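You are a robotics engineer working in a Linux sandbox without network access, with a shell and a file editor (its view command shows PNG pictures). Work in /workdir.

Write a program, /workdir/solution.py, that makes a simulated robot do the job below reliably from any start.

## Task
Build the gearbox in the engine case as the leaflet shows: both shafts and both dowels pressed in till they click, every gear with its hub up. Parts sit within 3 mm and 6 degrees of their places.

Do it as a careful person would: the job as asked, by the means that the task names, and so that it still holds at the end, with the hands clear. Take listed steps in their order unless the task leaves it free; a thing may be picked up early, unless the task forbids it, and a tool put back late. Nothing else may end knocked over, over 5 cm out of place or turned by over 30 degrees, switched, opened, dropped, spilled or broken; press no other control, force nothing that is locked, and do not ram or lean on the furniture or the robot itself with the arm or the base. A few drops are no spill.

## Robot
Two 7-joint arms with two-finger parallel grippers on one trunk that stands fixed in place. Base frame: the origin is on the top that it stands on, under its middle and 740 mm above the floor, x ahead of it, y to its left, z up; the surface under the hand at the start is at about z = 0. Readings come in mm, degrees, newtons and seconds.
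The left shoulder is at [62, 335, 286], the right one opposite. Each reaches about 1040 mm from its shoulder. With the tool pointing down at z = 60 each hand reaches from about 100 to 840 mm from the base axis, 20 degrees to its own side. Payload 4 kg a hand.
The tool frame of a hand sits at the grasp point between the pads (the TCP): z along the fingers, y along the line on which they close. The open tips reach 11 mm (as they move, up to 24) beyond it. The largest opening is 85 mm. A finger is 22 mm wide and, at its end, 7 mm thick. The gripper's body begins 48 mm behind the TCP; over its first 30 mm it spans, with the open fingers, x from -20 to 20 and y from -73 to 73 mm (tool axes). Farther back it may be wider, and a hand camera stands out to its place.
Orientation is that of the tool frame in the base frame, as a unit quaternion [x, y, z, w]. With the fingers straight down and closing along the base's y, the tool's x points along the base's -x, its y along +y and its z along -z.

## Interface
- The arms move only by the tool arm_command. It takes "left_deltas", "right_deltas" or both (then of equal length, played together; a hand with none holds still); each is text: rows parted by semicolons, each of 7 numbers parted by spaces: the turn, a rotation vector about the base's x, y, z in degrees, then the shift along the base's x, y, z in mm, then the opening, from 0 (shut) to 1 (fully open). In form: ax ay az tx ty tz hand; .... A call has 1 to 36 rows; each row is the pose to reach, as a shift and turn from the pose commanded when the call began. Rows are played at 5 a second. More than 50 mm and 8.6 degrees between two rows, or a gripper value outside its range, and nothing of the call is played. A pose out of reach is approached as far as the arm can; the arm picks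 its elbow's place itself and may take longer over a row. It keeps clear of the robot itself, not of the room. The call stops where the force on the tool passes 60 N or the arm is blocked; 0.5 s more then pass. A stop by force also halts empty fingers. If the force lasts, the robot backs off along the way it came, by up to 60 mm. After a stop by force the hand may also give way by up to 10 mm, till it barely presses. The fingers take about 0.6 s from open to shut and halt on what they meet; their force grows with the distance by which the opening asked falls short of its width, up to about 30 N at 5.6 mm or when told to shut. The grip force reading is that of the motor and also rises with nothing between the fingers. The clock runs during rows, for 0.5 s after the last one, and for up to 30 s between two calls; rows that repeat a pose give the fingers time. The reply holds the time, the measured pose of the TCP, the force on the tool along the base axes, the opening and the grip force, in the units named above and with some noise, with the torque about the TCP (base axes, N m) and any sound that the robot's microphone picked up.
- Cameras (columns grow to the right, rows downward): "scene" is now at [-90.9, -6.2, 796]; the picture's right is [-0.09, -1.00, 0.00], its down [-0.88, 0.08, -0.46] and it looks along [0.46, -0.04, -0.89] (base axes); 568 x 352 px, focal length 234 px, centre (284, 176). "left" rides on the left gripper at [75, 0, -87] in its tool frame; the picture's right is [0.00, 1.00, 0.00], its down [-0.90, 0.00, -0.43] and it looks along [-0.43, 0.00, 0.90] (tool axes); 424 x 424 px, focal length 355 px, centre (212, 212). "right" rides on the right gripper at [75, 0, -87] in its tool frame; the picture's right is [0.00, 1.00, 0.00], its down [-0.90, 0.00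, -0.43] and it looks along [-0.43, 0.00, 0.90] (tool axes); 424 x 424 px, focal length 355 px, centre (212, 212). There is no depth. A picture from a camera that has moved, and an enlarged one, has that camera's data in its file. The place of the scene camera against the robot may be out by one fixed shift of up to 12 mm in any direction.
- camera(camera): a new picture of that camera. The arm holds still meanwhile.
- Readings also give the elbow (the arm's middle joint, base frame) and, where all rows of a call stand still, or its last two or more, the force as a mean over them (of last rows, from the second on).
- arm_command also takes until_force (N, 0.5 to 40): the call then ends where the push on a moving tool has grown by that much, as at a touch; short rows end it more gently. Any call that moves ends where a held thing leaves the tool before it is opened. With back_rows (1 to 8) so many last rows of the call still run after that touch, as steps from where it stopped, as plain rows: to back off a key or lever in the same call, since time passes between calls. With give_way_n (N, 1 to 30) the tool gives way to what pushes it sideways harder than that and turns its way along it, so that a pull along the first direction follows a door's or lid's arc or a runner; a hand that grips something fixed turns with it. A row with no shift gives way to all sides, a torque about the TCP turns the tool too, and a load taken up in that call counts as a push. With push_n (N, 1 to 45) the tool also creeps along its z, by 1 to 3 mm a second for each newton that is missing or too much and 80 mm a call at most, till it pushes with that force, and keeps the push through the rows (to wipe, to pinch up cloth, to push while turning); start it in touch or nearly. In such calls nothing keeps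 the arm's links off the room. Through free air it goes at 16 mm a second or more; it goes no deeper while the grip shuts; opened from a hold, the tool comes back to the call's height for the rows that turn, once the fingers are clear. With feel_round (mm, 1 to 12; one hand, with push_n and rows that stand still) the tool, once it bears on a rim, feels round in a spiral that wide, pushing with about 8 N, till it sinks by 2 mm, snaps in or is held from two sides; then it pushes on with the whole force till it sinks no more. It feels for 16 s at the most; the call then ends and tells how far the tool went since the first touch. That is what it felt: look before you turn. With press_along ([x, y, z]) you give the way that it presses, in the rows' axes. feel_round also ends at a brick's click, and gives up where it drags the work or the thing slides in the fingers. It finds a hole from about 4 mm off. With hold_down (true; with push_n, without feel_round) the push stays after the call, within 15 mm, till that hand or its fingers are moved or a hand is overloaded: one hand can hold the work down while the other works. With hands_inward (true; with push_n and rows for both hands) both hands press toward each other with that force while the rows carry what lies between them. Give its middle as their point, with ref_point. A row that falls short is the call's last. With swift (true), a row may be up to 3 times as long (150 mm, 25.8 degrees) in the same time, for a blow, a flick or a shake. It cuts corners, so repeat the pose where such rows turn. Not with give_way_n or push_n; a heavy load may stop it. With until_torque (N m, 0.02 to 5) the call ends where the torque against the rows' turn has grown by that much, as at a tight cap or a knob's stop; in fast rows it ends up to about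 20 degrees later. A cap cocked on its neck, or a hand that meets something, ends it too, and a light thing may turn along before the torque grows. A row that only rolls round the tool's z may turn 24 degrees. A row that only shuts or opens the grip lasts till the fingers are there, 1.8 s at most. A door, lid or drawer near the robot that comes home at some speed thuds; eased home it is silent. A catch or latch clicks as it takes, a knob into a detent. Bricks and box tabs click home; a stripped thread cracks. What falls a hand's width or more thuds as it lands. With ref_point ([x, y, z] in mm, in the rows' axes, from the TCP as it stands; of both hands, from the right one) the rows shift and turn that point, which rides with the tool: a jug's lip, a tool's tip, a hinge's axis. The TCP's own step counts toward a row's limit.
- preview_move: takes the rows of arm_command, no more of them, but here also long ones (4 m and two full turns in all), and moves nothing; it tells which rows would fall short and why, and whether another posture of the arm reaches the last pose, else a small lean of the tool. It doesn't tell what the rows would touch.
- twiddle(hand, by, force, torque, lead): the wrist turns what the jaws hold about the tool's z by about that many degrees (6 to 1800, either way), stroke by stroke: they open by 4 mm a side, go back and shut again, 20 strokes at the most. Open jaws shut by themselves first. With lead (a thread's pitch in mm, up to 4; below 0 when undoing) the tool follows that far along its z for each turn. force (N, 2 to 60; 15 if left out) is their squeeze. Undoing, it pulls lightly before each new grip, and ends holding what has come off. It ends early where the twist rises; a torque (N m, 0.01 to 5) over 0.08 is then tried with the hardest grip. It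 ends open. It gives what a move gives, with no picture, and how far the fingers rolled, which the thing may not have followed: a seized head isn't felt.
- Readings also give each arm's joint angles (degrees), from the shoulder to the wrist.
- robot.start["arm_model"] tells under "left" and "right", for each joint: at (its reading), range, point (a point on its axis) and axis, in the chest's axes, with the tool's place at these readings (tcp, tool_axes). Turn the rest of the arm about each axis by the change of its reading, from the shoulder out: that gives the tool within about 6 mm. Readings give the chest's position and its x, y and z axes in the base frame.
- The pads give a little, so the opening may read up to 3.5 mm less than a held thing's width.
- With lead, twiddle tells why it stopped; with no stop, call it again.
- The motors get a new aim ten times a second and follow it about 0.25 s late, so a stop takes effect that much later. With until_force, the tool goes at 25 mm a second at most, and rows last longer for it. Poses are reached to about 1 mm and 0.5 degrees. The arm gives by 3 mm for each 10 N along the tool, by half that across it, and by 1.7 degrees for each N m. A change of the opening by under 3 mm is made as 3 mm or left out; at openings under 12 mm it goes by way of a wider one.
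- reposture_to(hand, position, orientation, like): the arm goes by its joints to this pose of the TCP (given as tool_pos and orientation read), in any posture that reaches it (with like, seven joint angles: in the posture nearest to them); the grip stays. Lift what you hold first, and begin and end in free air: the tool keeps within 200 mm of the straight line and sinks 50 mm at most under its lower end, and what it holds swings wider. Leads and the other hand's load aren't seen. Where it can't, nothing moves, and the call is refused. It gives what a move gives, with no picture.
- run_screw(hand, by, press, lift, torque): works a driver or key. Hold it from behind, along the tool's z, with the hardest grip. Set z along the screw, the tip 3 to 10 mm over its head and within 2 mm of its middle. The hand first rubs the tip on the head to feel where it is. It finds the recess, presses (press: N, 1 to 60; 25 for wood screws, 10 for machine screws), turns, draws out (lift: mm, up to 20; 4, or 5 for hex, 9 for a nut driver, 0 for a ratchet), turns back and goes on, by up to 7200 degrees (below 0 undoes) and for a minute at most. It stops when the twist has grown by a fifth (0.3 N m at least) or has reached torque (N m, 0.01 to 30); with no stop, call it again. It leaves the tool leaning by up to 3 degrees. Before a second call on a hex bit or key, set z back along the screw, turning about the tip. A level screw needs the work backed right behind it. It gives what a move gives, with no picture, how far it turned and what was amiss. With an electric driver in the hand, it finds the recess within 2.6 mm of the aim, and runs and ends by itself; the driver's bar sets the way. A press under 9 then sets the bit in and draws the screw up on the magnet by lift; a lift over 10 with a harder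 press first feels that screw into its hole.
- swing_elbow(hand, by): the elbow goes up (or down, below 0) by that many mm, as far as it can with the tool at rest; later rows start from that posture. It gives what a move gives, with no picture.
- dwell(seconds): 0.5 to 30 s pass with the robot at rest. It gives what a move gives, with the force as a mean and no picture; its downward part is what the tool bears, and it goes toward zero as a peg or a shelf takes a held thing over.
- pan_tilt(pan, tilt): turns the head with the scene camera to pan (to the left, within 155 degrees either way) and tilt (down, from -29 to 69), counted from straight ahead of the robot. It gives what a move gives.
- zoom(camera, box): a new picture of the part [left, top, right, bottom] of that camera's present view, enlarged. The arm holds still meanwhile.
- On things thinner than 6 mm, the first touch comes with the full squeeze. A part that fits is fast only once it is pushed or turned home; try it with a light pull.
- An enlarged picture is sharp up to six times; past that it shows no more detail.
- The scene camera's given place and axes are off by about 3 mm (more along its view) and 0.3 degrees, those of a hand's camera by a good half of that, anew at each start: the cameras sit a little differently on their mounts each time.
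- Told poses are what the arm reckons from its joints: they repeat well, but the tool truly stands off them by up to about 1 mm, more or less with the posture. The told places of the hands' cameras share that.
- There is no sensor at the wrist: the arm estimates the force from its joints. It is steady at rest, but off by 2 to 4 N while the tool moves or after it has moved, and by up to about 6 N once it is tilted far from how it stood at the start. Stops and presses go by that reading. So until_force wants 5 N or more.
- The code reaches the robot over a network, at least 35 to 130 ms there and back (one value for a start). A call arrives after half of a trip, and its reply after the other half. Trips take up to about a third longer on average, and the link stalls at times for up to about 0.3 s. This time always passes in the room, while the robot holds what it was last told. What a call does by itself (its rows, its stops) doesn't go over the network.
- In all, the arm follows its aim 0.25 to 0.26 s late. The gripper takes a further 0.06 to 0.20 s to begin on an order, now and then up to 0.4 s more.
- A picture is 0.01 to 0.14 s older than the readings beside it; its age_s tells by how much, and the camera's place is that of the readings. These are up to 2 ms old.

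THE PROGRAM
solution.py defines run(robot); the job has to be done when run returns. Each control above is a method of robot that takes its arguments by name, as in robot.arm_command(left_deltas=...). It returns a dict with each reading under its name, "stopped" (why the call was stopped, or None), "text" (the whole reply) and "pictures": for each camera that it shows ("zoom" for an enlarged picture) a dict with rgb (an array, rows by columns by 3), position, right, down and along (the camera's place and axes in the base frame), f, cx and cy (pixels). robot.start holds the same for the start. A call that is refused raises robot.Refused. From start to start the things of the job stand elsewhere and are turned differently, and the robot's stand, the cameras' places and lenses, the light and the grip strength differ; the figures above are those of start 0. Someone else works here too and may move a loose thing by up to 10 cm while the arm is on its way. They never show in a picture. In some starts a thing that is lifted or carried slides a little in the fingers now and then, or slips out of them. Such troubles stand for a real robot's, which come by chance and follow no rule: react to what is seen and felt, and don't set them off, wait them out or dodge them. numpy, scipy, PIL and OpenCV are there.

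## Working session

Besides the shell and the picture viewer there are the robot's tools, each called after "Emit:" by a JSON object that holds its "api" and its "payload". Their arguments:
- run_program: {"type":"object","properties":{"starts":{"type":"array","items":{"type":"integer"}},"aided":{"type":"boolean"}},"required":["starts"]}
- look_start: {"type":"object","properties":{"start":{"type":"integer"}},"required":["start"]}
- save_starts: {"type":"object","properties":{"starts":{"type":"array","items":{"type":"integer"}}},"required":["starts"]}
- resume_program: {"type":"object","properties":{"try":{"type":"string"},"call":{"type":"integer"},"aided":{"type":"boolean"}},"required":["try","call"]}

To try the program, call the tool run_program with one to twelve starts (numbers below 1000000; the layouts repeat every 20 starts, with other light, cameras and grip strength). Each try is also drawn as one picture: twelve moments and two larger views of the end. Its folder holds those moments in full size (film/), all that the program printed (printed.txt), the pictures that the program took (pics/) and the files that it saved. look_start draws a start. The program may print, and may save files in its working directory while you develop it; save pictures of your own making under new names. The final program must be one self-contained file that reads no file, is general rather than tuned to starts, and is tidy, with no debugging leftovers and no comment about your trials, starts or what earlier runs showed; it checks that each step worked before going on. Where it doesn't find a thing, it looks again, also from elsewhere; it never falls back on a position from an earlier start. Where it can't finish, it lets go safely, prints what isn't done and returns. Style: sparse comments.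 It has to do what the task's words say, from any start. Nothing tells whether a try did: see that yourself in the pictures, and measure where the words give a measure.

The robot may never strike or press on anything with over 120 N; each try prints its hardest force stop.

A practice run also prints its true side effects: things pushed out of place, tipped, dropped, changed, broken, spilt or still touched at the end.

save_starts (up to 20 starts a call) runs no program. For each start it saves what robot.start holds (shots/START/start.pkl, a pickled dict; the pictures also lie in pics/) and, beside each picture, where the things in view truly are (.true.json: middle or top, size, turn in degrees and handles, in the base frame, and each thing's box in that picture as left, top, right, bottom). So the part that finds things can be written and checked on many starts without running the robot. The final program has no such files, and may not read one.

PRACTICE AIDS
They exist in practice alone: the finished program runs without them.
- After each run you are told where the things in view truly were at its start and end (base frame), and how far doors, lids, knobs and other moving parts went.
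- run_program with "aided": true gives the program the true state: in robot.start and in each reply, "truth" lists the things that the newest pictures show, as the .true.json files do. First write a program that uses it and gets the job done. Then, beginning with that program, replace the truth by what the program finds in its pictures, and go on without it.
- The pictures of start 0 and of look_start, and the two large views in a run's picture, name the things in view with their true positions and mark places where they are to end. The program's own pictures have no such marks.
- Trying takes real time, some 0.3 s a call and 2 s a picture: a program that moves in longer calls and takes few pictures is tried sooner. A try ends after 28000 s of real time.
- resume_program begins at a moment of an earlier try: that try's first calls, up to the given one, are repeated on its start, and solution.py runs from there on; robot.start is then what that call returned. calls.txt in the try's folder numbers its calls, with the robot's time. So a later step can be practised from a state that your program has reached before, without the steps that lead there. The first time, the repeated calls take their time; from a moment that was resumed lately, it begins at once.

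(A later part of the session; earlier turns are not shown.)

```bash
cd /workdir; cat dev/p4_arm.py dev/p5_bench.py
```

```text
# ---------------------------------------------------------------- arms

UPPER_ARM, FOREARM, HAND = 420.8, 314.4, 309.5
OPENING = 85.0
HAND_BODY = np.vstack([block((-21, 21), (-40, 40), (-80, -47), 5), cylinder(33, -82, count=32),
                       cylinder(44, *range(-82, -180, -8), count=40), cylinder(50, *range(-180, -350, -12), count=32),
                       block((-55, -30), (-22, 22), (-130, -78), 8), block((45, 101), (-17, 17), (-123, -77), 8),
                       block((30, 83), (-46, 46), (-173, -122), 10)])


def tip_depth(opening):
    return np.sqrt(57.1 ** 2 - (opening / 2 - 4.9) ** 2) - 32.5


def finger(opening):
    """Points on one pad and on the links behind it, in the tool frame."""
    half, tip = opening / 2, tip_depth(opening)
    links = strokes([(0, half + 8, tip - 6), (0, half + 12, tip - 14), (0, half + 13, tip - 38),
                     (0, half + 32, tip - 52), (0, max(half + 32, 62), -66), (0, 68, -100)], 4)[:, :3]
    links = np.vstack([links + x * X * (1 + (links[:, 2:] < tip - 38) * .4) for x in (-11, -5, 0, 5, 11)])
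    return block((-11, 11), (half, half + 7), (tip - 38, tip), 3), links


@lru_cache(None)
def hand_points(opening):
    pad, links = finger(opening)
    return np.vstack([pad, pad * [1, -1, 1]]), np.vstack([links, links * [1, -1, 1], HAND_BODY])


def between(start, goal, step):
    """Poses on the straight way to a goal, at most a step and 8 degrees apart."""
    spin = Rotation.from_matrix(goal.R @ start.R.T).as_rotvec()
    shift = goal.p - start.p
    count = int(max(np.linalg.norm(shift) / step, np.degrees(np.linalg.norm(spin)) / 8)) + 1
    return [Pose(start.p + t * shift, Rotation.from_rotvec(t * spin).as_matrix() @ start.R)
            for t in np.arange(1, count + 1) / count]


class Slipped(Trouble):
    pass


class Arm:
    def __init__(self, robot, side):
        self.robot, self.side = robot, side
        self.sign = 1 if side == 'left' else -1
        self.mirror = np.diag([1.0, self.sign, 1.0])
        joints = np.array(robot.start['arm_model'][side]['point']) + robot.start['chest position']
        self.shoulder = np.r_[joints[0, :2], joints[1, 2]]
        self.rest = Pose(self.mirror @ [150, 475, 280], tool_axes(20 * self.sign))
        self.opening = OPENING
        self.load = self.hold = self.load_width = None
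        self.clicked = False
        self.read(robot.start)
        self.aim = self.pose
        self.lens = Picture.of(robot.start['pictures'][side])
        self.lens.pose = self.pose.inverse() @ self.lens.pose
        self.calibrate()

    def calibrate(self):
        """Corrects the camera's place on the hand by where it sees the open pads."""
        view = self.lens.warped(np.zeros(3), self.lens.pose.axis, 2, (75, 40))
        rough = sweep(view, PADS, Z * PADS.height / 2, [np.eye(3)])[0]
        fit = refine(self.lens, PADS, rough.pose, [3, 3, 3, .1, .1, .2])
        if fit.score > .5:
            self.lens.pose = self.lens.pose.shifted(-fit.pose.p)

    def read(self, reply):
        self.pose = Pose(np.array(reply[self.side + '_tool_pos'], float),
                         Rotation.from_quat(reply[self.side + '_orientation']).as_matrix())
        self.joints = np.array(reply[self.side + '_joint angles'])
        self.width = reply[self.side + '_width']
        self.force = np.linalg.norm(reply[self.side + '_ft_force'])
        self.stopped = reply.get('stopped')
        self.clicked |= 'snap' in reply.get('text', '')
        if self.load:
            self.load.pose = self.pose @ self.hold
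        return reply

    def check_load(self):
        if self.load and (self.width < self.load_width - 3.5 or 'left the' in (self.stopped or '')):
            part, self.load = self.load, None
            part.pose, part.lost_at = None, np.r_[self.pose.p[:2], 16]
            raise Slipped(f'the {part.name} slipped out')

    def carried(self):
        return self.hold.at(self.load.shape.hull) if self.load else np.zeros((0, 3))

    def sagged(self):
        """The load, also as far down as it may yet slide in the fingers."""
        if not self.load or not isinstance(self.load.shape, Shaft):
            return self.carried()
        room = self.load.shape.step - self.hold.local(Z * tip_depth(self.width))[2]
        return np.vstack([self.carried(), self.carried() - self.hold.axis * np.clip(room - 8, 0, 28)])

    def posture(self, pose, like=None):
        """Elbow-up joint angles for a tool pose, or None if it lies too near a limit."""
        wrist = self.mirror @ (pose.p - HAND * pose.axis - self.shoulder)
        reach = np.linalg.norm(wrist)
        if not 256 < reach < 712:
            return None
        rise = np.arccos((UPPER_ARM ** 2 + reach ** 2 - FOREARM ** 2) / (2 * UPPER_ARM * reach))
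        lean = 90 - np.degrees(np.arcsin(wrist[2] / reach) + rise)
        bend = np.degrees(np.arccos((reach ** 2 - UPPER_ARM ** 2 - FOREARM ** 2) / (2 * UPPER_ARM * FOREARM)))
        forearm = turn(Z, bearing(wrist)) @ turn(Y, lean + bend)
        rest = forearm.T @ self.mirror @ pose.R @ self.mirror @ turn(Z, 180)
        twist = bearing(rest[:, 2])
        if abs(twist) > 125 if like is None else abs(twist - like[4]) > 90:
            twist -= np.copysign(180, twist)
        rest = turn(Z, -twist) @ rest
        tip = np.degrees(np.arctan2(rest[0, 2], rest[2, 2]))
        roll = np.degrees(np.arctan2(rest[1, 0], rest[1, 1]))
        if abs(tip) > 108 or abs(roll) > 160 or abs(bearing(wrist)) > 110:
            return None
        return np.array([-bearing(wrist), lean, 0, bend, twist, tip, roll])

    def forward(self, q):
        """Tool pose and elbow position of a posture."""
        upper = turn(Z, -q[0]) @ turn(Y, q[1])
        fore = upper @ turn(Z, q[2]) @ turn(Y, q[3])
        hand = fore @ turn(Z, q[4]) @ turn(Y, q[5]) @ turn(Z, q[6] + 180)
        elbow = self.shoulder + self.mirror @ upper[:, 2] * UPPER_ARM
        tcp = elbow + self.mirror @ (fore[:, 2] * FOREARM + hand[:, 2] * HAND)
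        return Pose(tcp, self.mirror @ hand @ self.mirror), elbow

    def play(self, poses, **options):
        """Sends the poses as rows and keeps track of the commanded pose. Tells whether the last was reached."""
        for first in range(0, len(poses), 30):
            batch = poses[first:first + 30]
            rows = [np.r_[Rotation.from_matrix(pose.R @ self.aim.R.T).as_rotvec(degrees=True),
                          pose.p - self.aim.p, self.opening / OPENING] for pose in batch]
            text = ';'.join(' '.join('%.4f' % v for v in row) for row in rows)
            self.read(self.robot.arm_command(**{self.side + '_deltas': text}, **options))
            if not self.stopped and 'push_n' not in options:
                self.aim = batch[-1]
            elif "row's line" in (self.stopped or ''):
                way = unit(batch[-1].p - self.aim.p)
                self.aim = Pose(self.aim.p + way * (way @ (self.pose.p - self.aim.p)), batch[-1].R)
            else:
                self.aim = self.pose
            self.check_load()
            if self.stopped:
                return False
        return True

    def line(self, goal, step=30.0):
        return between(self.aim, goal, step)

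    def move(self, goal, step=30.0):
        if self.play(self.line(goal, step) + [goal]) and not near(self.pose, goal, 2, 2) and self.force < 8:
            self.aim = self.pose
            self.play(self.line(goal, step) + [goal])
        if self.stopped or not near(self.pose, goal, 5, 5):
            raise Trouble(f'the {self.side} arm did not arrive: {self.stopped}')

    def feel(self, goal, force=8, step=4.0):
        """Moves till it touches something; tells whether it got there."""
        return self.play(self.line(goal, step), until_force=force)

    def grip(self, opening):
        self.opening = min(opening, OPENING)
        if opening:
            self.load = None
        self.play([self.aim] * 2)

    def settle(self, q):
        """Goes to a posture by a move of the joints."""
        pose = self.forward(q)[0]
        try:
            self.read(self.robot.reposture_to(hand=self.side, position=pose.p.tolist(), like=q.tolist(),
                                              orientation=Rotation.from_matrix(pose.R).as_quat().tolist()))
            self.aim = self.pose if self.stopped else pose
            self.check_load()
        except self.robot.Refused:
            way = [self.aim] + [self.forward(joints)[0] for joints in np.linspace(self.joints, q, 7)[1:]]
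            self.play([row for a, b in zip(way, way[1:]) for row in between(a, b, 30)])
        if self.stopped:
            raise Trouble(f'the {self.side} arm did not arrive: {self.stopped}')

    def wake(self):
        """From the start to the resting place, with the elbow coming up where there is no shelf above it."""
        clear = Pose(self.mirror @ [320, 330, 230], tool_axes(180 + 40 * self.sign))
        self.move(self.aim.shifted(Z * min(240 - self.aim.p[2], 0)))
        self.move(clear)
        self.read(self.robot.swing_elbow(hand=self.side, by=200))
        self.settle(self.posture(clear))
        self.move(Pose(self.mirror @ [290, 400, 230], tool_axes(-50 * self.sign)))
        self.settle(self.posture(self.rest))

    def look(self, point, half):
        """An enlarged picture of +-half mm round a point, with the fingers masked."""
        local, size = self.pose.local(point), np.array(self.lens.rgb.shape[1::-1])
        reach = np.clip(half * self.lens.density(local), size.min() / 12, size.min() / 2)
        corner = np.clip(self.lens.project(local) - reach, 0, size - 2 * reach)
        reply = self.robot.zoom(camera=self.side, box=np.r_[corner, corner + 2 * reach].tolist())
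        picture = Picture.of(reply['pictures']['zoom'])
        picture.pose = self.pose @ self.lens.pose
        pad, links = finger(self.width)
        knuckle = np.vstack([pad[pad[:, 2] == pad[:, 2].min()], block((-15, 15), (12, 30), (-62, -58))])
        for body, side in product((pad, links, knuckle), (1, -1)):
            picture.hide(self.pose.at(body * [1, side, 1]))
        return picture


# ---------------------------------------------------------------- the bench and what lies on it

class Part:
    def __init__(self, name, shape, place, level):
        self.name, self.shape = name, shape
        self.seat = Pose(np.r_[place, level].astype(float), np.eye(3))
        self.pose = self.lost_at = None
        self.fitted = False
        self.tried = []
        self.misses = self.fumbles = 0
        self.pressed_in = isinstance(shape, Shaft) or shape is DOWEL
        self.entry = BOSS_TOP if shape is DOWEL else DECK if self.pressed_in else SHAFT_TOP


def tilt_of(pose):
    return angle(pose.axis, Z)


def covers(outline, pose, point, margin=0.0):
    corners = cv2.convexHull(outline[:, :2].astype(np.float32))
    return cv2.pointPolygonTest(corners, tuple(pose.local(point)[:2].tolist()), True) > -margin


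def outdone(picture, shape, fit):
    """Whether a gear of another size fits better in the same place."""
    rivals = [gear for gear in SILVER + BLACK if gear is not shape and isinstance(shape, Gear) and fit.score < .72]
    return any(polish(picture, gear, fit.pose, SLACK).score > fit.score + .05 for gear in rivals)


def likely_places(view, shape, middle):
    rough = sweep(view, shape, middle, tilts(13, 26), peaks=10, cell=2)
    return [shape.middle(fit.pose) for fit in distinct(rough, shape, 12)[:6]]


def peaks_of(field, view, middle, least, apart):
    """Points at the height of the view's middle where a field over the view is high, highest first."""
    found = []
    while len(found) < 8 and field.max() > least:
        place = cv2.minMaxLoc(field)[3]
        found.append(view.lift(place, middle[2]))
        cv2.circle(field, place, int(apart * view.density(middle)), -1, -1)
    return found


def busy_spots(view, middle):
    """Where edges run in all directions, as they do on a gear."""
    edges = view.directions(.7)
    every, real, imag = (cv2.GaussianBlur(field, (0, 0), 8 * view.density(middle))
                         for field in (np.abs(edges), edges.real.copy(), edges.imag.copy()))
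    return peaks_of(every - np.hypot(real, imag), view, middle, .15, 35)


def fine_detail(view):
    logs = np.log(view.rgb + 12)
    return cv2.GaussianBlur(logs, (0, 0), .8) - cv2.GaussianBlur(logs, (0, 0), 6)


def novelty(view, earlier):
    """High on the edges that none of the earlier views has; lower where a part hid the ground in them."""
    now, around, edges = fine_detail(view), np.ones((3, 3)), np.abs(view.edges(.7))
    excess = np.min([np.maximum(now - cv2.dilate(then, around), cv2.erode(then, around) - now).max(2)
                     for then in map(fine_detail, earlier)], 0)
    return np.clip(10 * excess - .3, 0, 1) * edges / (edges + 4 * FAINT ** 2) * view.mask * (.3 + .7 * earlier[0].mask)


def steel_spots(view, middle):
    """Where small patches of bright bare steel show."""
    warm, green, bright = tints(cv2.GaussianBlur(view.rgb, (0, 0), 1))
    table = green > np.percentile(green, 90) - .03
    steel = (np.clip((.07 - green) / .05, 0, 1) * np.clip((.33 - warm + np.median(warm[table])) / .12, 0, 1)
             * np.clip((bright - np.median(bright[table]) + .1) / .25, 0, 1) * view.mask)
    near, far = (cv2.GaussianBlur(steel, (0, 0), size * view.density(middle)) for size in (3, 14))
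    return peaks_of(near - 2 * far, view, middle, .1, 14)


Record = namedtuple('Record', 'picture board case')
SLACK = 4, 4, 3, 5, 5, 5


class Bench:
    def __init__(self):
        self.board = self.case = self.leaflet = None
        self.parts = [Part(*step) for step in STEPS]
        self.mistakes = []

    def loose(self):
        return [part for part in self.parts if not part.fitted]

    def pose_of(self, part):
        return self.case @ part.seat if part.fitted else part.pose

    def at_seat(self, part, pose):
        """Whether a part stands at its seat, or at least in it if it is one to be pressed home."""
        off = part.shape.middle(pose) - part.shape.middle(self.case @ part.seat)
        upright = tilt_of(pose) < 6 or part.shape.two_way and tilt_of(pose) > 174
        return upright and np.hypot(*off[:2]) < 3 and abs(off[2]) < 8

    def obscure(self, part):
        """Whether a part shows poorly as it lies: in the case, or as a gear on its edge."""
        on_edge = isinstance(part.shape, Gear) and abs(part.pose.axis[2]) < .5
        return on_edge or covers(CASE_HULL, self.case, part.shape.middle(part.pose), part.shape.radius)

    def bodies(self, without=(), swell=1.0):
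        return [self.pose_of(part).at(piece * [swell, swell, 1]) for part in self.parts
                if part not in without and self.pose_of(part) for piece in part.shape.pieces()]

    def known(self, without=()):
        """The bodies that a search for other parts has to overlook."""
        return [self.leaflet.at(LEAFLET_SHEET), *self.bodies(without, 1.12)]

    def shift(self, by):
        self.board, self.case, self.leaflet = (pose.shifted(by) for pose in (self.board, self.case, self.leaflet))
        for part in self.parts:
            part.pose = part.pose and part.pose.shifted(by)

    def ground(self, point, margin=0.0):
        if covers(CASE_WALL, self.case, point):
            return self.case.p[2] + CASE_FLOOR
        return max([0] + [solid[:, 2].max() for solid in (BOARD_BLOCK, MAT_BLOCK, RACK_BLOCK)
                          if covers(solid, self.board, point, margin)])

    def rested(self, shape, pose, eye, most=np.inf):
        """Slides a fitted pose along the line of sight till the part stands on what is under it."""
        middle, tilt = shape.middle(pose), tilt_of(pose)
        level = self.ground(middle, shape.radius / 2)
        if isinstance(shape, Shaft):
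            foot = eye + (pose.p - eye) * (RACK_FLOOR - eye[2]) / (pose.p - eye)[2]
            in_rack = np.linalg.norm(self.board.at(RACK_HOLES) - foot, axis=1).min() < 5
            level = RACK_FLOOR if in_rack else self.ground(pose.p)
        elif 9 < tilt % 90 < 75 and not covers(BOARD_BLOCK, self.board, middle, -shape.radius):
            level = 0
        gap = pose.at(shape.hull)[:, 2].min() - level
        if isinstance(shape, Shaft) and tilt > 20:
            gap, most = min(0, *(point[2] - self.ground(point, -3) for point in pose.at(shape.hull))), np.inf
        if gap > 4 and covers(CASE_HULL, self.case, middle, shape.radius / 2):
            return pose
        return pose.shifted(-gap * (middle - eye) / (middle - eye)[2]) if abs(gap) < most else pose

    def settled(self, picture, shape, pose):
        """A fitted pose put to rest; one that is nearly level is fitted again as quite level."""
        level = np.round(pose.axis[2]) * Z if abs(pose.axis[2]) > .7 else unit(pose.axis * [1, 1, 0])
        if angle(pose.axis, level) < 4 and (level[2] or not isinstance(shape, Shaft)):
            pose = Pose(shape.middle(pose) - level * shape.height / 2, swing(pose.axis, level) @ pose.R)
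            pose = self.rested(shape, pose, picture.pose.p, max(shape.height / 8, 5) if level[2] else 5 + shape.radius / 3)
            return refine(picture, shape, pose, [2, 2, .05, .03, .03, 3], (1, .5, .3)).pose
        return self.rested(shape, pose, picture.pose.p, 2)

    def find_board(self, picture):
        middle = np.array([330.0, 0, 6])
        view = picture.warped(middle, -Z, .5, (620, 320))
        rough = sweep(view, BOARD, middle, [turn(Z, a) for a in np.arange(-102, -77, 1.0)])[0]
        return refine(picture, BOARD, rough.pose, [15, 15, 15, .3, .3, 2], (8, 4, 2, 1))

    def find_case(self, picture):
        middle = self.board.at([0, 0, 14 + CASE.height / 2])
        view = picture.warped(middle, -Z, 1, (330, 220))
        rough = sweep(view, CASE, middle, [self.board.R @ turn(Z, a) for a in range(-40, 41, 2)])[0]
        return refine(picture, CASE, rough.pose, [5, 5, .1, .05, .05, 2], (2, 1, .6))

    def find_leaflet(self, picture):
        middle = self.board.at([0, 210, LEAFLET.height / 2])
        view = picture.warped(middle, -Z, .7, (400, 130))
        rough = sweep(view, LEAFLET, middle, [self.board.R @ turn(Z, a) for a in np.arange(-15, 15.1, .5)])[0]
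        return refine(picture, LEAFLET, rough.pose, [5, 5, .1, .1, .1, 2], (3, 2, 1))

    def rule_out(self, part):
        self.mistakes.append((part.shape, part.shape.middle(part.pose)))
        part.pose = None

    def mistaken(self, shape, point):
        return any(s is shape and np.linalg.norm((point - place)[:2]) < 12 for s, place in self.mistakes)

    def recognise(self, picture, shape, places, least, within=5, attitudes=None, guess=None):
        """The best pose of a shape near one of the places, if it fits well enough."""
        best = Fit(least, None)
        for place in filter(picture.faces, places):
            fit = find(picture, shape, place, within, SLACK, attitudes, guess)
            if isinstance(shape, Shaft) and tilt_of(fit.pose) < 20:
                # Seen along its length, a shaft tells little of how far away it is.
                fit = polish(picture, shape, self.rested(shape, fit.pose, picture.pose.p), SLACK)
            if (fit.score > best.score and looks_right(picture, shape, fit) and not outdone(picture, shape, fit)
                    and not self.mistaken(shape, shape.middle(self.rested(shape, fit.pose, picture.pose.p)))):
                best = fit
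            if best.score > .7:
                break
        return best.pose

    def scan(self, picture, centre, half, wanted):
        """Looks for the wanted parts, lying as parts mostly do, within half (along y and x) of a point."""
        middle, picture, missing = np.r_[centre[:2], 16], picture.without([]), list(wanted)

        def overview():
            return picture.warped(middle, -Z, 1.3, half)

        def settle(part, pose):
            part.pose = pose
            missing.remove(part)
            picture.hide(pose.at(part.shape.hull * [1.15, 1.15, 1]))

        def claim(part, places, least, within=5):
            attitudes = part.shape.attitudes()[:1 + part.shape.two_way]
            pose = self.recognise(picture, part.shape, places, least, within, attitudes)
            if pose:
                settle(part, self.rested(part.shape, pose, picture.pose.p))

        for part in [part for part in missing if part.pose and picture.sees(part.shape.middle(part.pose))]:
            if polish(picture, part.shape, part.pose, [2, 2, 1, 2, 2, 3]).score > (.35 if part.shape is DOWEL else .55):
                settle(part, part.pose)
        for part in [part for part in missing if isinstance(part.shape, Shaft)]:
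            claim(part, self.board.at(RACK_HOLES) + Z * Shaft.height / 2, .45)
        picture = picture.without([*map(self.case.at, CASE_POSTS), *self.known(wanted)])
        by_size = [part for shape in (*SILVER, *BLACK, BUSH) for part in missing if part.shape is shape]
        for part in by_size:
            claim(part, likely_places(overview(), part.shape, middle), .66)
        picture.hide(self.case.at(CASE_HULL))
        for part in [part for part in by_size if not part.pose]:
            claim(part, busy_spots(overview(), middle), .5, 22)
        spots = steel_spots(overview(), middle)
        for part in [part for part in missing if part.shape is DOWEL]:
            while spots and part in missing:
                claim(part, [spots.pop(0)], .55 if picture.pose.p[2] < HEAD_LEVEL else .45 if part.pose else .35)

    def record(self, picture):
        return Record(picture.without(self.known()), self.board, self.case)

    def changes(self, picture, record, shape, centre, half):
        """For each spot that has changed since the record, places on the line of sight where a part may lie."""
        middle = np.r_[centre[:2], 24]
        earlier = [record.picture.moved(now @ then.inverse())
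                   for now, then in ((self.board, record.board), (self.case, record.case))]
        view, *earlier = (p.warped(middle, -Z, 1.3, half) for p in (picture.without(self.known()), *earlier))
        size = np.hypot(shape.radius, min(shape.height / 2, 11))
        field = cv2.GaussianBlur(novelty(view, earlier), (0, 0), .55 * size)
        return [[view.lift(view.project(spot), self.ground(spot) + height) for height in np.linspace(6, max(shape.height / 2, 32), 3)]
                for spot in peaks_of(field, view, middle, .12, 1.5 * size)[:4]]
```

```bash
cd /workdir; cat dev/p6_plan.py
```

```text
# ---------------------------------------------------------------- room to move

MARGINS, LAST_RESORT = (1, 4, 12), 3
Route = namedtuple('Route', 'start postures')


class Space:
    """The heights of all that one arm has to keep clear of, on a grid of 1 mm."""
    corner, size = np.array([-100, -800]), np.array([950, 1600])

    def __init__(self, bench, arm, without=()):
        self.bench, self.arm = bench, arm
        board, case = bench.board, bench.case
        solids = [board.at(solid) for solid in (BOARD_BLOCK, MAT_BLOCK, RACK_BLOCK)] + bench.bodies(without)
        solids += [case.at(np.c_[CASE_WALL, np.full(len(CASE_WALL), CASE_FLOOR)]), *map(case.at, CASE_POSTS + CASE_RIBS)]
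        solids += [case.at(cylinder(7.3, FLANGE, centre=lug)) for lug in LUGS]
        solids += [case.at(np.vstack([cylinder(3.4, FLANGE, centre=end) for end in ends]))
                   for ends in zip(CASE_WALL, CASE_WALL[1:])]
        solids += [bench.leaflet.at(block((-212, 212), (z * LEAFLET_SLOPE - 2, 195), (0, z + 3)))
                   for z in range(0, LEAFLET_TOP, 3)]
        for side in (-1, 1):
            # Past the ends of the board, where the parts give out, there may be rags and a wall.
            edge = max([400] + [side * board.local(part.pose.p)[0] for part in bench.parts if part.pose]) + 45
            solids += [board.at(block((edge + z / 1.5, 900), (z / 2 - 85, 600), (0, z)) * [side, 1, 1])
                       for z in range(0, 151, 10)]
            solids += [board.at(block((690, 900), (-500, 600), (0, 2000 if side > 0 else 220)) * [side, 1, 1])]
        heights = self.drawn(solids)
        self.heights = {LAST_RESORT: cv2.dilate(heights, np.ones((2 * LAST_RESORT + 1,) * 2))}
        for margin in MARGINS:
            # The robot's own parts are drawn amply, and less so for the ways than for the places they lead to.
            own = [cylinder(66 - margin, 350, centre=arm.shoulder[:2]), cylinder(80 - margin, 900),
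                   cylinder(66 - margin, 900, centre=arm.shoulder[:2] * [1, -1]),
                   cylinder(97 - margin, 900, centre=arm.rest.at(15 * X)[:2] * [1, -1])]
            self.heights[margin] = np.maximum(cv2.dilate(heights, np.ones((2 * margin + 1,) * 2)), self.drawn(own))

    def drawn(self, solids):
        heights = np.zeros(self.size[::-1], np.float32)
        for solid in sorted(solids, key=lambda points: points[:, 2].max()):
            cells = (solid[:, :2] - self.corner).round().astype(np.int32)
            cv2.fillConvexPoly(heights, cv2.convexHull(cells), float(solid[:, 2].max()))
        return heights

    def under(self, points, margin):
        i, j = np.clip((points[:, :2] - self.corner).round().astype(int), 0, self.size - 1).T
        return self.heights[margin][j, i]

    def gap(self, pose, opening, margin, load=np.zeros((0, 3))):
        """How far the hand could sink before it comes within the margin of something."""
        pads, rest = hand_points(round(opening))
        near, far = pose.at(np.vstack([pads, load])), pose.at(rest)
        return min((near[:, 2] - self.under(near, margin)).min(), (far[:, 2] - self.under(far, margin)).min() - margin)

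    def squeeze(self, pose, opening):
        """A cost that grows as the room round the hand gets tight."""
        return sum(cost for margin, cost in ((4, 4.0), (12, 1.5)) if self.gap(pose, opening, margin) < -2.5)

    def under_shelf(self, q, room=50):
        tool, elbow = self.arm.forward(q)
        forearm = np.linspace(tool.p - HAND * tool.axis, elbow, 8)
        edge = np.array([self.bench.board.p[0] + 90, 625])
        return np.hypot(*(edge - forearm[:, ::2]).clip(0).T).min() > room

    def posture(self, pose, like=None):
        q = self.arm.posture(pose, like)
        return q if q is not None and self.under_shelf(q) else None

    def roomy(self, pose, margin):
        return self.gap(pose, max(self.arm.width, self.arm.opening), margin, self.arm.sagged()) > margin

    def straight(self, goal):
        """Whether a short straight move to the goal will do."""
        postures = [self.posture(pose, self.arm.joints) for pose in self.arm.line(goal, 5)]
        return (all(q is not None and np.abs(q - self.arm.joints).max() < 35 for q in postures)
                and all(self.roomy(pose, 4) for pose in self.arm.line(goal, 5)))

    def passable(self, a, b, margin):
        return all(self.under_shelf(q, 44) and self.roomy(self.arm.forward(q)[0], margin)
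                   for q in np.linspace(a, b, int(np.abs(b - a).max() / 2) + 2))

    def route(self, goal):
        """A pose above the hand and postures from there to above the goal, all with room to spare."""
        arm = self.arm
        outer, inner = (Pose(arm.mirror @ point, tool_axes(azimuth * arm.sign))
                        for point, azimuth in (([260, 320, 200], 0), ([270, 130, 200], -40)))
        for margin, vias in product((12, 4, LAST_RESORT), ([], [outer], [inner], [outer, inner], [inner, outer])):
            for floor in range(60, 281, 10):
                poses = [stop.shifted(Z * max(floor - stop.p[2], 0)) for stop in (arm.aim, *vias, goal)]
                postures = [arm.joints if near(poses[0], arm.aim, 1, 1) else self.posture(poses[0], arm.joints)]
                postures += map(self.posture, poses[1:])
                if all(q is not None for q in postures) and all(
                        self.passable(a, b, margin) for a, b in zip(postures, postures[1:])):
                    return Route(poses[0], postures)
        return None

    def flat_spots(self, count=4):
        """Bare places on the board or the table, handy for the arm, to set a part down."""
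        spots = []
        for x in range(-400, 401, 20):
            for y in range(-200, 201, 20):
                point = self.bench.board.at([x, y, 0])
                point[2] = self.bench.ground(point)
                tops = self.under(point + np.vstack([cylinder(r, 0) for r in range(0, 101, 20)]), 12).reshape(6, -1)
                room = np.argmax(np.r_[(np.abs(tops - point[2]) > 2.5).any(1), True])
                q = self.arm.posture(Pose(point + 25 * Z, tool_axes(bearing(point - self.arm.shoulder))))
                if room > 2 and q is not None:
                    cost = strain(q) - 2 * room + np.linalg.norm(point - self.bench.case.p) / 60 + 3 * (point[2] == 0)
                    spots.append((cost, len(spots), point))
        kept = []
        for _, _, point in sorted(spots):
            if all(np.linalg.norm(point - other) > 50 for other in kept):
                kept.append(point)
        return kept[:count]


# ---------------------------------------------------------------- choosing how to hold and to set down

PURPOSES = 'fit', 'stand', 'lay'
Grasp = namedtuple('Grasp', 'cost arm pose width opening')
Release = namedtuple('Release', 'cost pose opening q')


def strain(q):
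    """A cost for postures near the limits of the elbow, the wrist and its roll."""
    return max(q[3] - 134, 0) * .4 + max(45 - q[3], 0) * .15 + max(abs(q[5]) - 95, 0) * .2 + max(abs(q[6]) - 140, 0) * .1


def pad_pose(frame, spin, pitch, corner, low, width):
    """Tool pose with the pads' lowest corner at a given height over the frame's origin and so far to the side."""
    R = tool_axes(spin, pitch)
    across, along = 11 * np.cos(np.radians(pitch)), 11 * np.sin(np.radians(abs(pitch)))
    tips = np.copysign(1, pitch) * (corner + across) * heading(spin) + (low + along) * Z
    return frame @ Pose(tips - tip_depth(width) * R[:, 2], R)


def axial_grips(shape, foot, axis, sizes, by_hub):
    """Grips from the upper end of a part that stands, with the hand leaning by one of the sizes."""
    frame = Pose(foot, np.eye(3) if axis[2] > .9975 else swing(Z, axis) @ turn(Z, bearing(axis)))
    for size, side, spin in product(sizes, (1, -1), range(0, 360, 15)):
        corner = -11 * max(1 - size / 35, .3)
        if size or side > 0:
            yield pad_pose(frame, spin, side * size, corner, shape.grip_level, shape.width), shape.width, .12 * size
            if by_hub and size <= 20:
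                tool = pad_pose(frame, spin, side * size, corner, shape.face + 1, shape.hub_width)
                yield tool, shape.hub_width, 5 + .25 * size


def slanted_grips(shape, foot, axis):
    """Grips on a lying part with which the hand can set it upright."""
    frame = Pose(foot, swing(Z, axis) @ turn(Z, bearing(axis)))
    for size, side, roll in product((35, 45, 55), (1, -1), (0, -12, 12)):
        corner = min(shape.width / 2 - .9 - 22 * np.cos(np.radians(size)), -3)
        low = 1.5 if shape.two_way else shape.grip_level
        pose = pad_pose(frame, 90 - 90 * side + roll, side * size, corner, low, shape.width)
        yield pose, shape.width, .1 * abs(size - 45)


def pinches(shape, pose):
    """Grips from above on a lying part, across it or on its ends, to get it out of a tight place."""
    frame, deep = Pose(shape.middle(pose), turn(Z, bearing(pose.axis))), max(.9 - shape.width / 2, -6)
    ways = [(0, shape.width, deep, 0, 4)]
    for askew in range(-32, 33, 8) if shape is DOWEL else [0] * (shape.height < OPENING):
        span = shape.height * np.cos(np.radians(askew)) + shape.width * np.sin(np.radians(abs(askew)))
        ways += [(90 + askew, span, low, cost + .25 * abs(askew), -2)
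                 for low, cost in ((deep, 3), (-1, 5), (min(shape.width / 3, 8) - .8, 9))]
    for (spin, span, low, cost, last), back, pitch, roll in product(ways, (0, 180), (0, -15, 15, -30, 30), (0, -12, 12)):
        rolled = frame @ Pose(np.zeros(3), turn(heading(spin), roll))
        for corner, side in product(range(-11, last + 1, 3), (1,) if pitch else (1, -1)):
            tool = pad_pose(rolled, spin + back, pitch or side * .01, corner, low, span)
            yield tool, span, cost + .1 * abs(pitch) + .3 * abs(corner + 11 - abs(pitch) / 4)


def grips(shape, pose, purpose):
    """Tool poses that close on the part, each with the width and a cost."""
    ends = [(pose.p, pose.axis), (pose.at(Z * shape.height), -pose.axis)][:1 + shape.two_way]
    if purpose == 'lay':
        if abs(pose.axis[2]) <= .5:
            yield from pinches(shape, pose)
        elif isinstance(shape, Gear) and pose.axis[2] < 0:
            for size, extra in ((45, 0), (35, 2), (55, 0), (0, 25), (15, 25)):
                yield from ((tool, width, cost + extra) for tool, width, cost
                            in axial_grips(shape, pose.at(Z * shape.face), -pose.axis, [size], by_hub=False))
        return
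    for foot, axis in ends:
        if axis[2] > .5:
            yield from axial_grips(shape, foot, axis, range(0, 11 if shape is DOWEL else 61, 10), isinstance(shape, Gear))
        elif axis[2] > -.5 and (purpose == 'stand' or shape is not DOWEL):
            yield from slanted_grips(shape, foot, axis)


def squared(shape, hold):
    """How a part comes to lie between the pads: they centre it and turn it into their plane."""
    axis = unit(hold.axis * ([1, 0, 1] if abs(hold.axis[1]) < .7 else Y))
    return Pose(shape.middle(hold) * [1, 0, 1] - axis * shape.height / 2, swing(hold.axis, axis) @ hold.R)


def footing(shape, hold, purpose):
    """The point on which a held part is to stand and its upward direction, in the tool frame."""
    if purpose == 'lay' and abs(hold.axis[2]) < .9:
        up = unit(hold.axis * hold.axis[2] - Z)
        return shape.middle(hold) - shape.radius * up, up
    if hold.axis[2] > 0 and (shape.two_way or purpose == 'lay'):
        return hold.at(Z * shape.height), -hold.axis
    return hold.p, hold.axis


def poses_over(point, foot, up):
    level = swing(up, Z)
    level = turn(Z, 90 - bearing(level[:, 1])) @ level
    return [Pose(point - R @ foot, R) for R in (turn(Z, a) @ level for a in range(0, 360, 15))]


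def releases(space, part, hold, width, purpose, spots=()):
    """The ways in which the arm can bring a held part to its seat or to a free spot."""
    case = space.bench.case
    foot, up = footing(part.shape, hold, purpose)
    slides = purpose == 'fit' and not part.pressed_in
    rise = part.entry - part.seat.p[2] if purpose == 'fit' else 0
    spare = rise - 20 if slides else rise - 6 if rise else 5 if purpose == 'lay' else 2
    found = []
    for rank, point in enumerate([case.at(part.seat.p)] if purpose == 'fit' else spots):
        for pose in poses_over(point, foot, up):
            if space.posture(pose.shifted(Z * (rise + 20))) is None:
                continue
            for opening in (width + 12, width + 6):
                short = max(.4 - min(space.gap(pose, w, 1) for w in (width, opening)), 0)
                short = short + 2 if short and slides else short
                low = pose.shifted(Z * short)
                q = space.posture(low)
                if short <= spare + .8 and q is not None:
                    cost = strain(q) + space.squeeze(low, opening) + short * (.04 if slides else 1) + rank
                    found.append(Release(cost + (opening < width + 12), low, opening, q))
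                    break
    return found


def detour(arm, pose, q, kept):
    """A cost for the way to a pose, and for giving up the axes that were chosen before."""
    changed = kept is not None and Rotation.from_matrix(pose.R @ kept.T).magnitude() > np.radians(9)
    return np.abs(q - arm.joints).max() / 90 + 5 * changed


def room_for(space, pose, width):
    """The widest opening with which the fingers get to a pose, and how far they have to stay above it."""
    shut = space.gap(pose, width, 1)
    for opening in (width + 14, width + 7, width + 4) if shut > -1.5 else ():
        gap = min(shut, space.gap(pose, opening, 1), space.gap(pose.shifted(-20 * pose.axis), opening, 1))
        if gap > -1.5:
            return opening, max(.5 - gap, 0)
    return None, None


def best_grasp(spaces, part, active, kept=None, tried=()):
    """The best way to take a part: straight to its seat if it can be, else to set it down more handily."""
    shape = part.shape
    for purpose in PURPOSES:
        found = []
        for space in spaces:
            arm, options = space.arm, {}
            spots = space.flat_spots() if purpose != 'fit' else ()
            for pose, width, cost in grips(shape, part.pose, purpose):
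                opening, short = room_for(space, pose, width)
                q = space.posture(pose) if opening else None
                if q is None or space.posture(pose.shifted(60 * Z - 20 * pose.axis)) is None:
                    continue
                pose = pose.shifted(Z * short)
                hold = squared(shape, pose.inverse() @ part.pose)
                key = np.round(np.r_[footing(shape, hold, purpose)[1] * 8, width]).astype(int).tobytes()
                if key not in options:
                    options[key] = releases(space, part, hold, width, purpose, spots)
                if options[key]:
                    cost += min(release.cost + np.abs(release.q - q).max() / 100 for release in options[key])
                    cost += (strain(q) + space.squeeze(pose, opening) + 40 / (opening - width)
                             + 1.5 * short + 6 * abs(pose.R[2, 1]) + angle(pose.axis, -Z) / 40
                             + detour(arm, pose, q, kept) + 1.5 * (arm is not active)
                             + 2 * sum(near(pose, other, 6, 20) for other in tried))
                    found.append(Grasp(cost, arm, pose, width, opening))
        if found:
            return min(found, key=lambda grasp: grasp.cost)
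    return None
```

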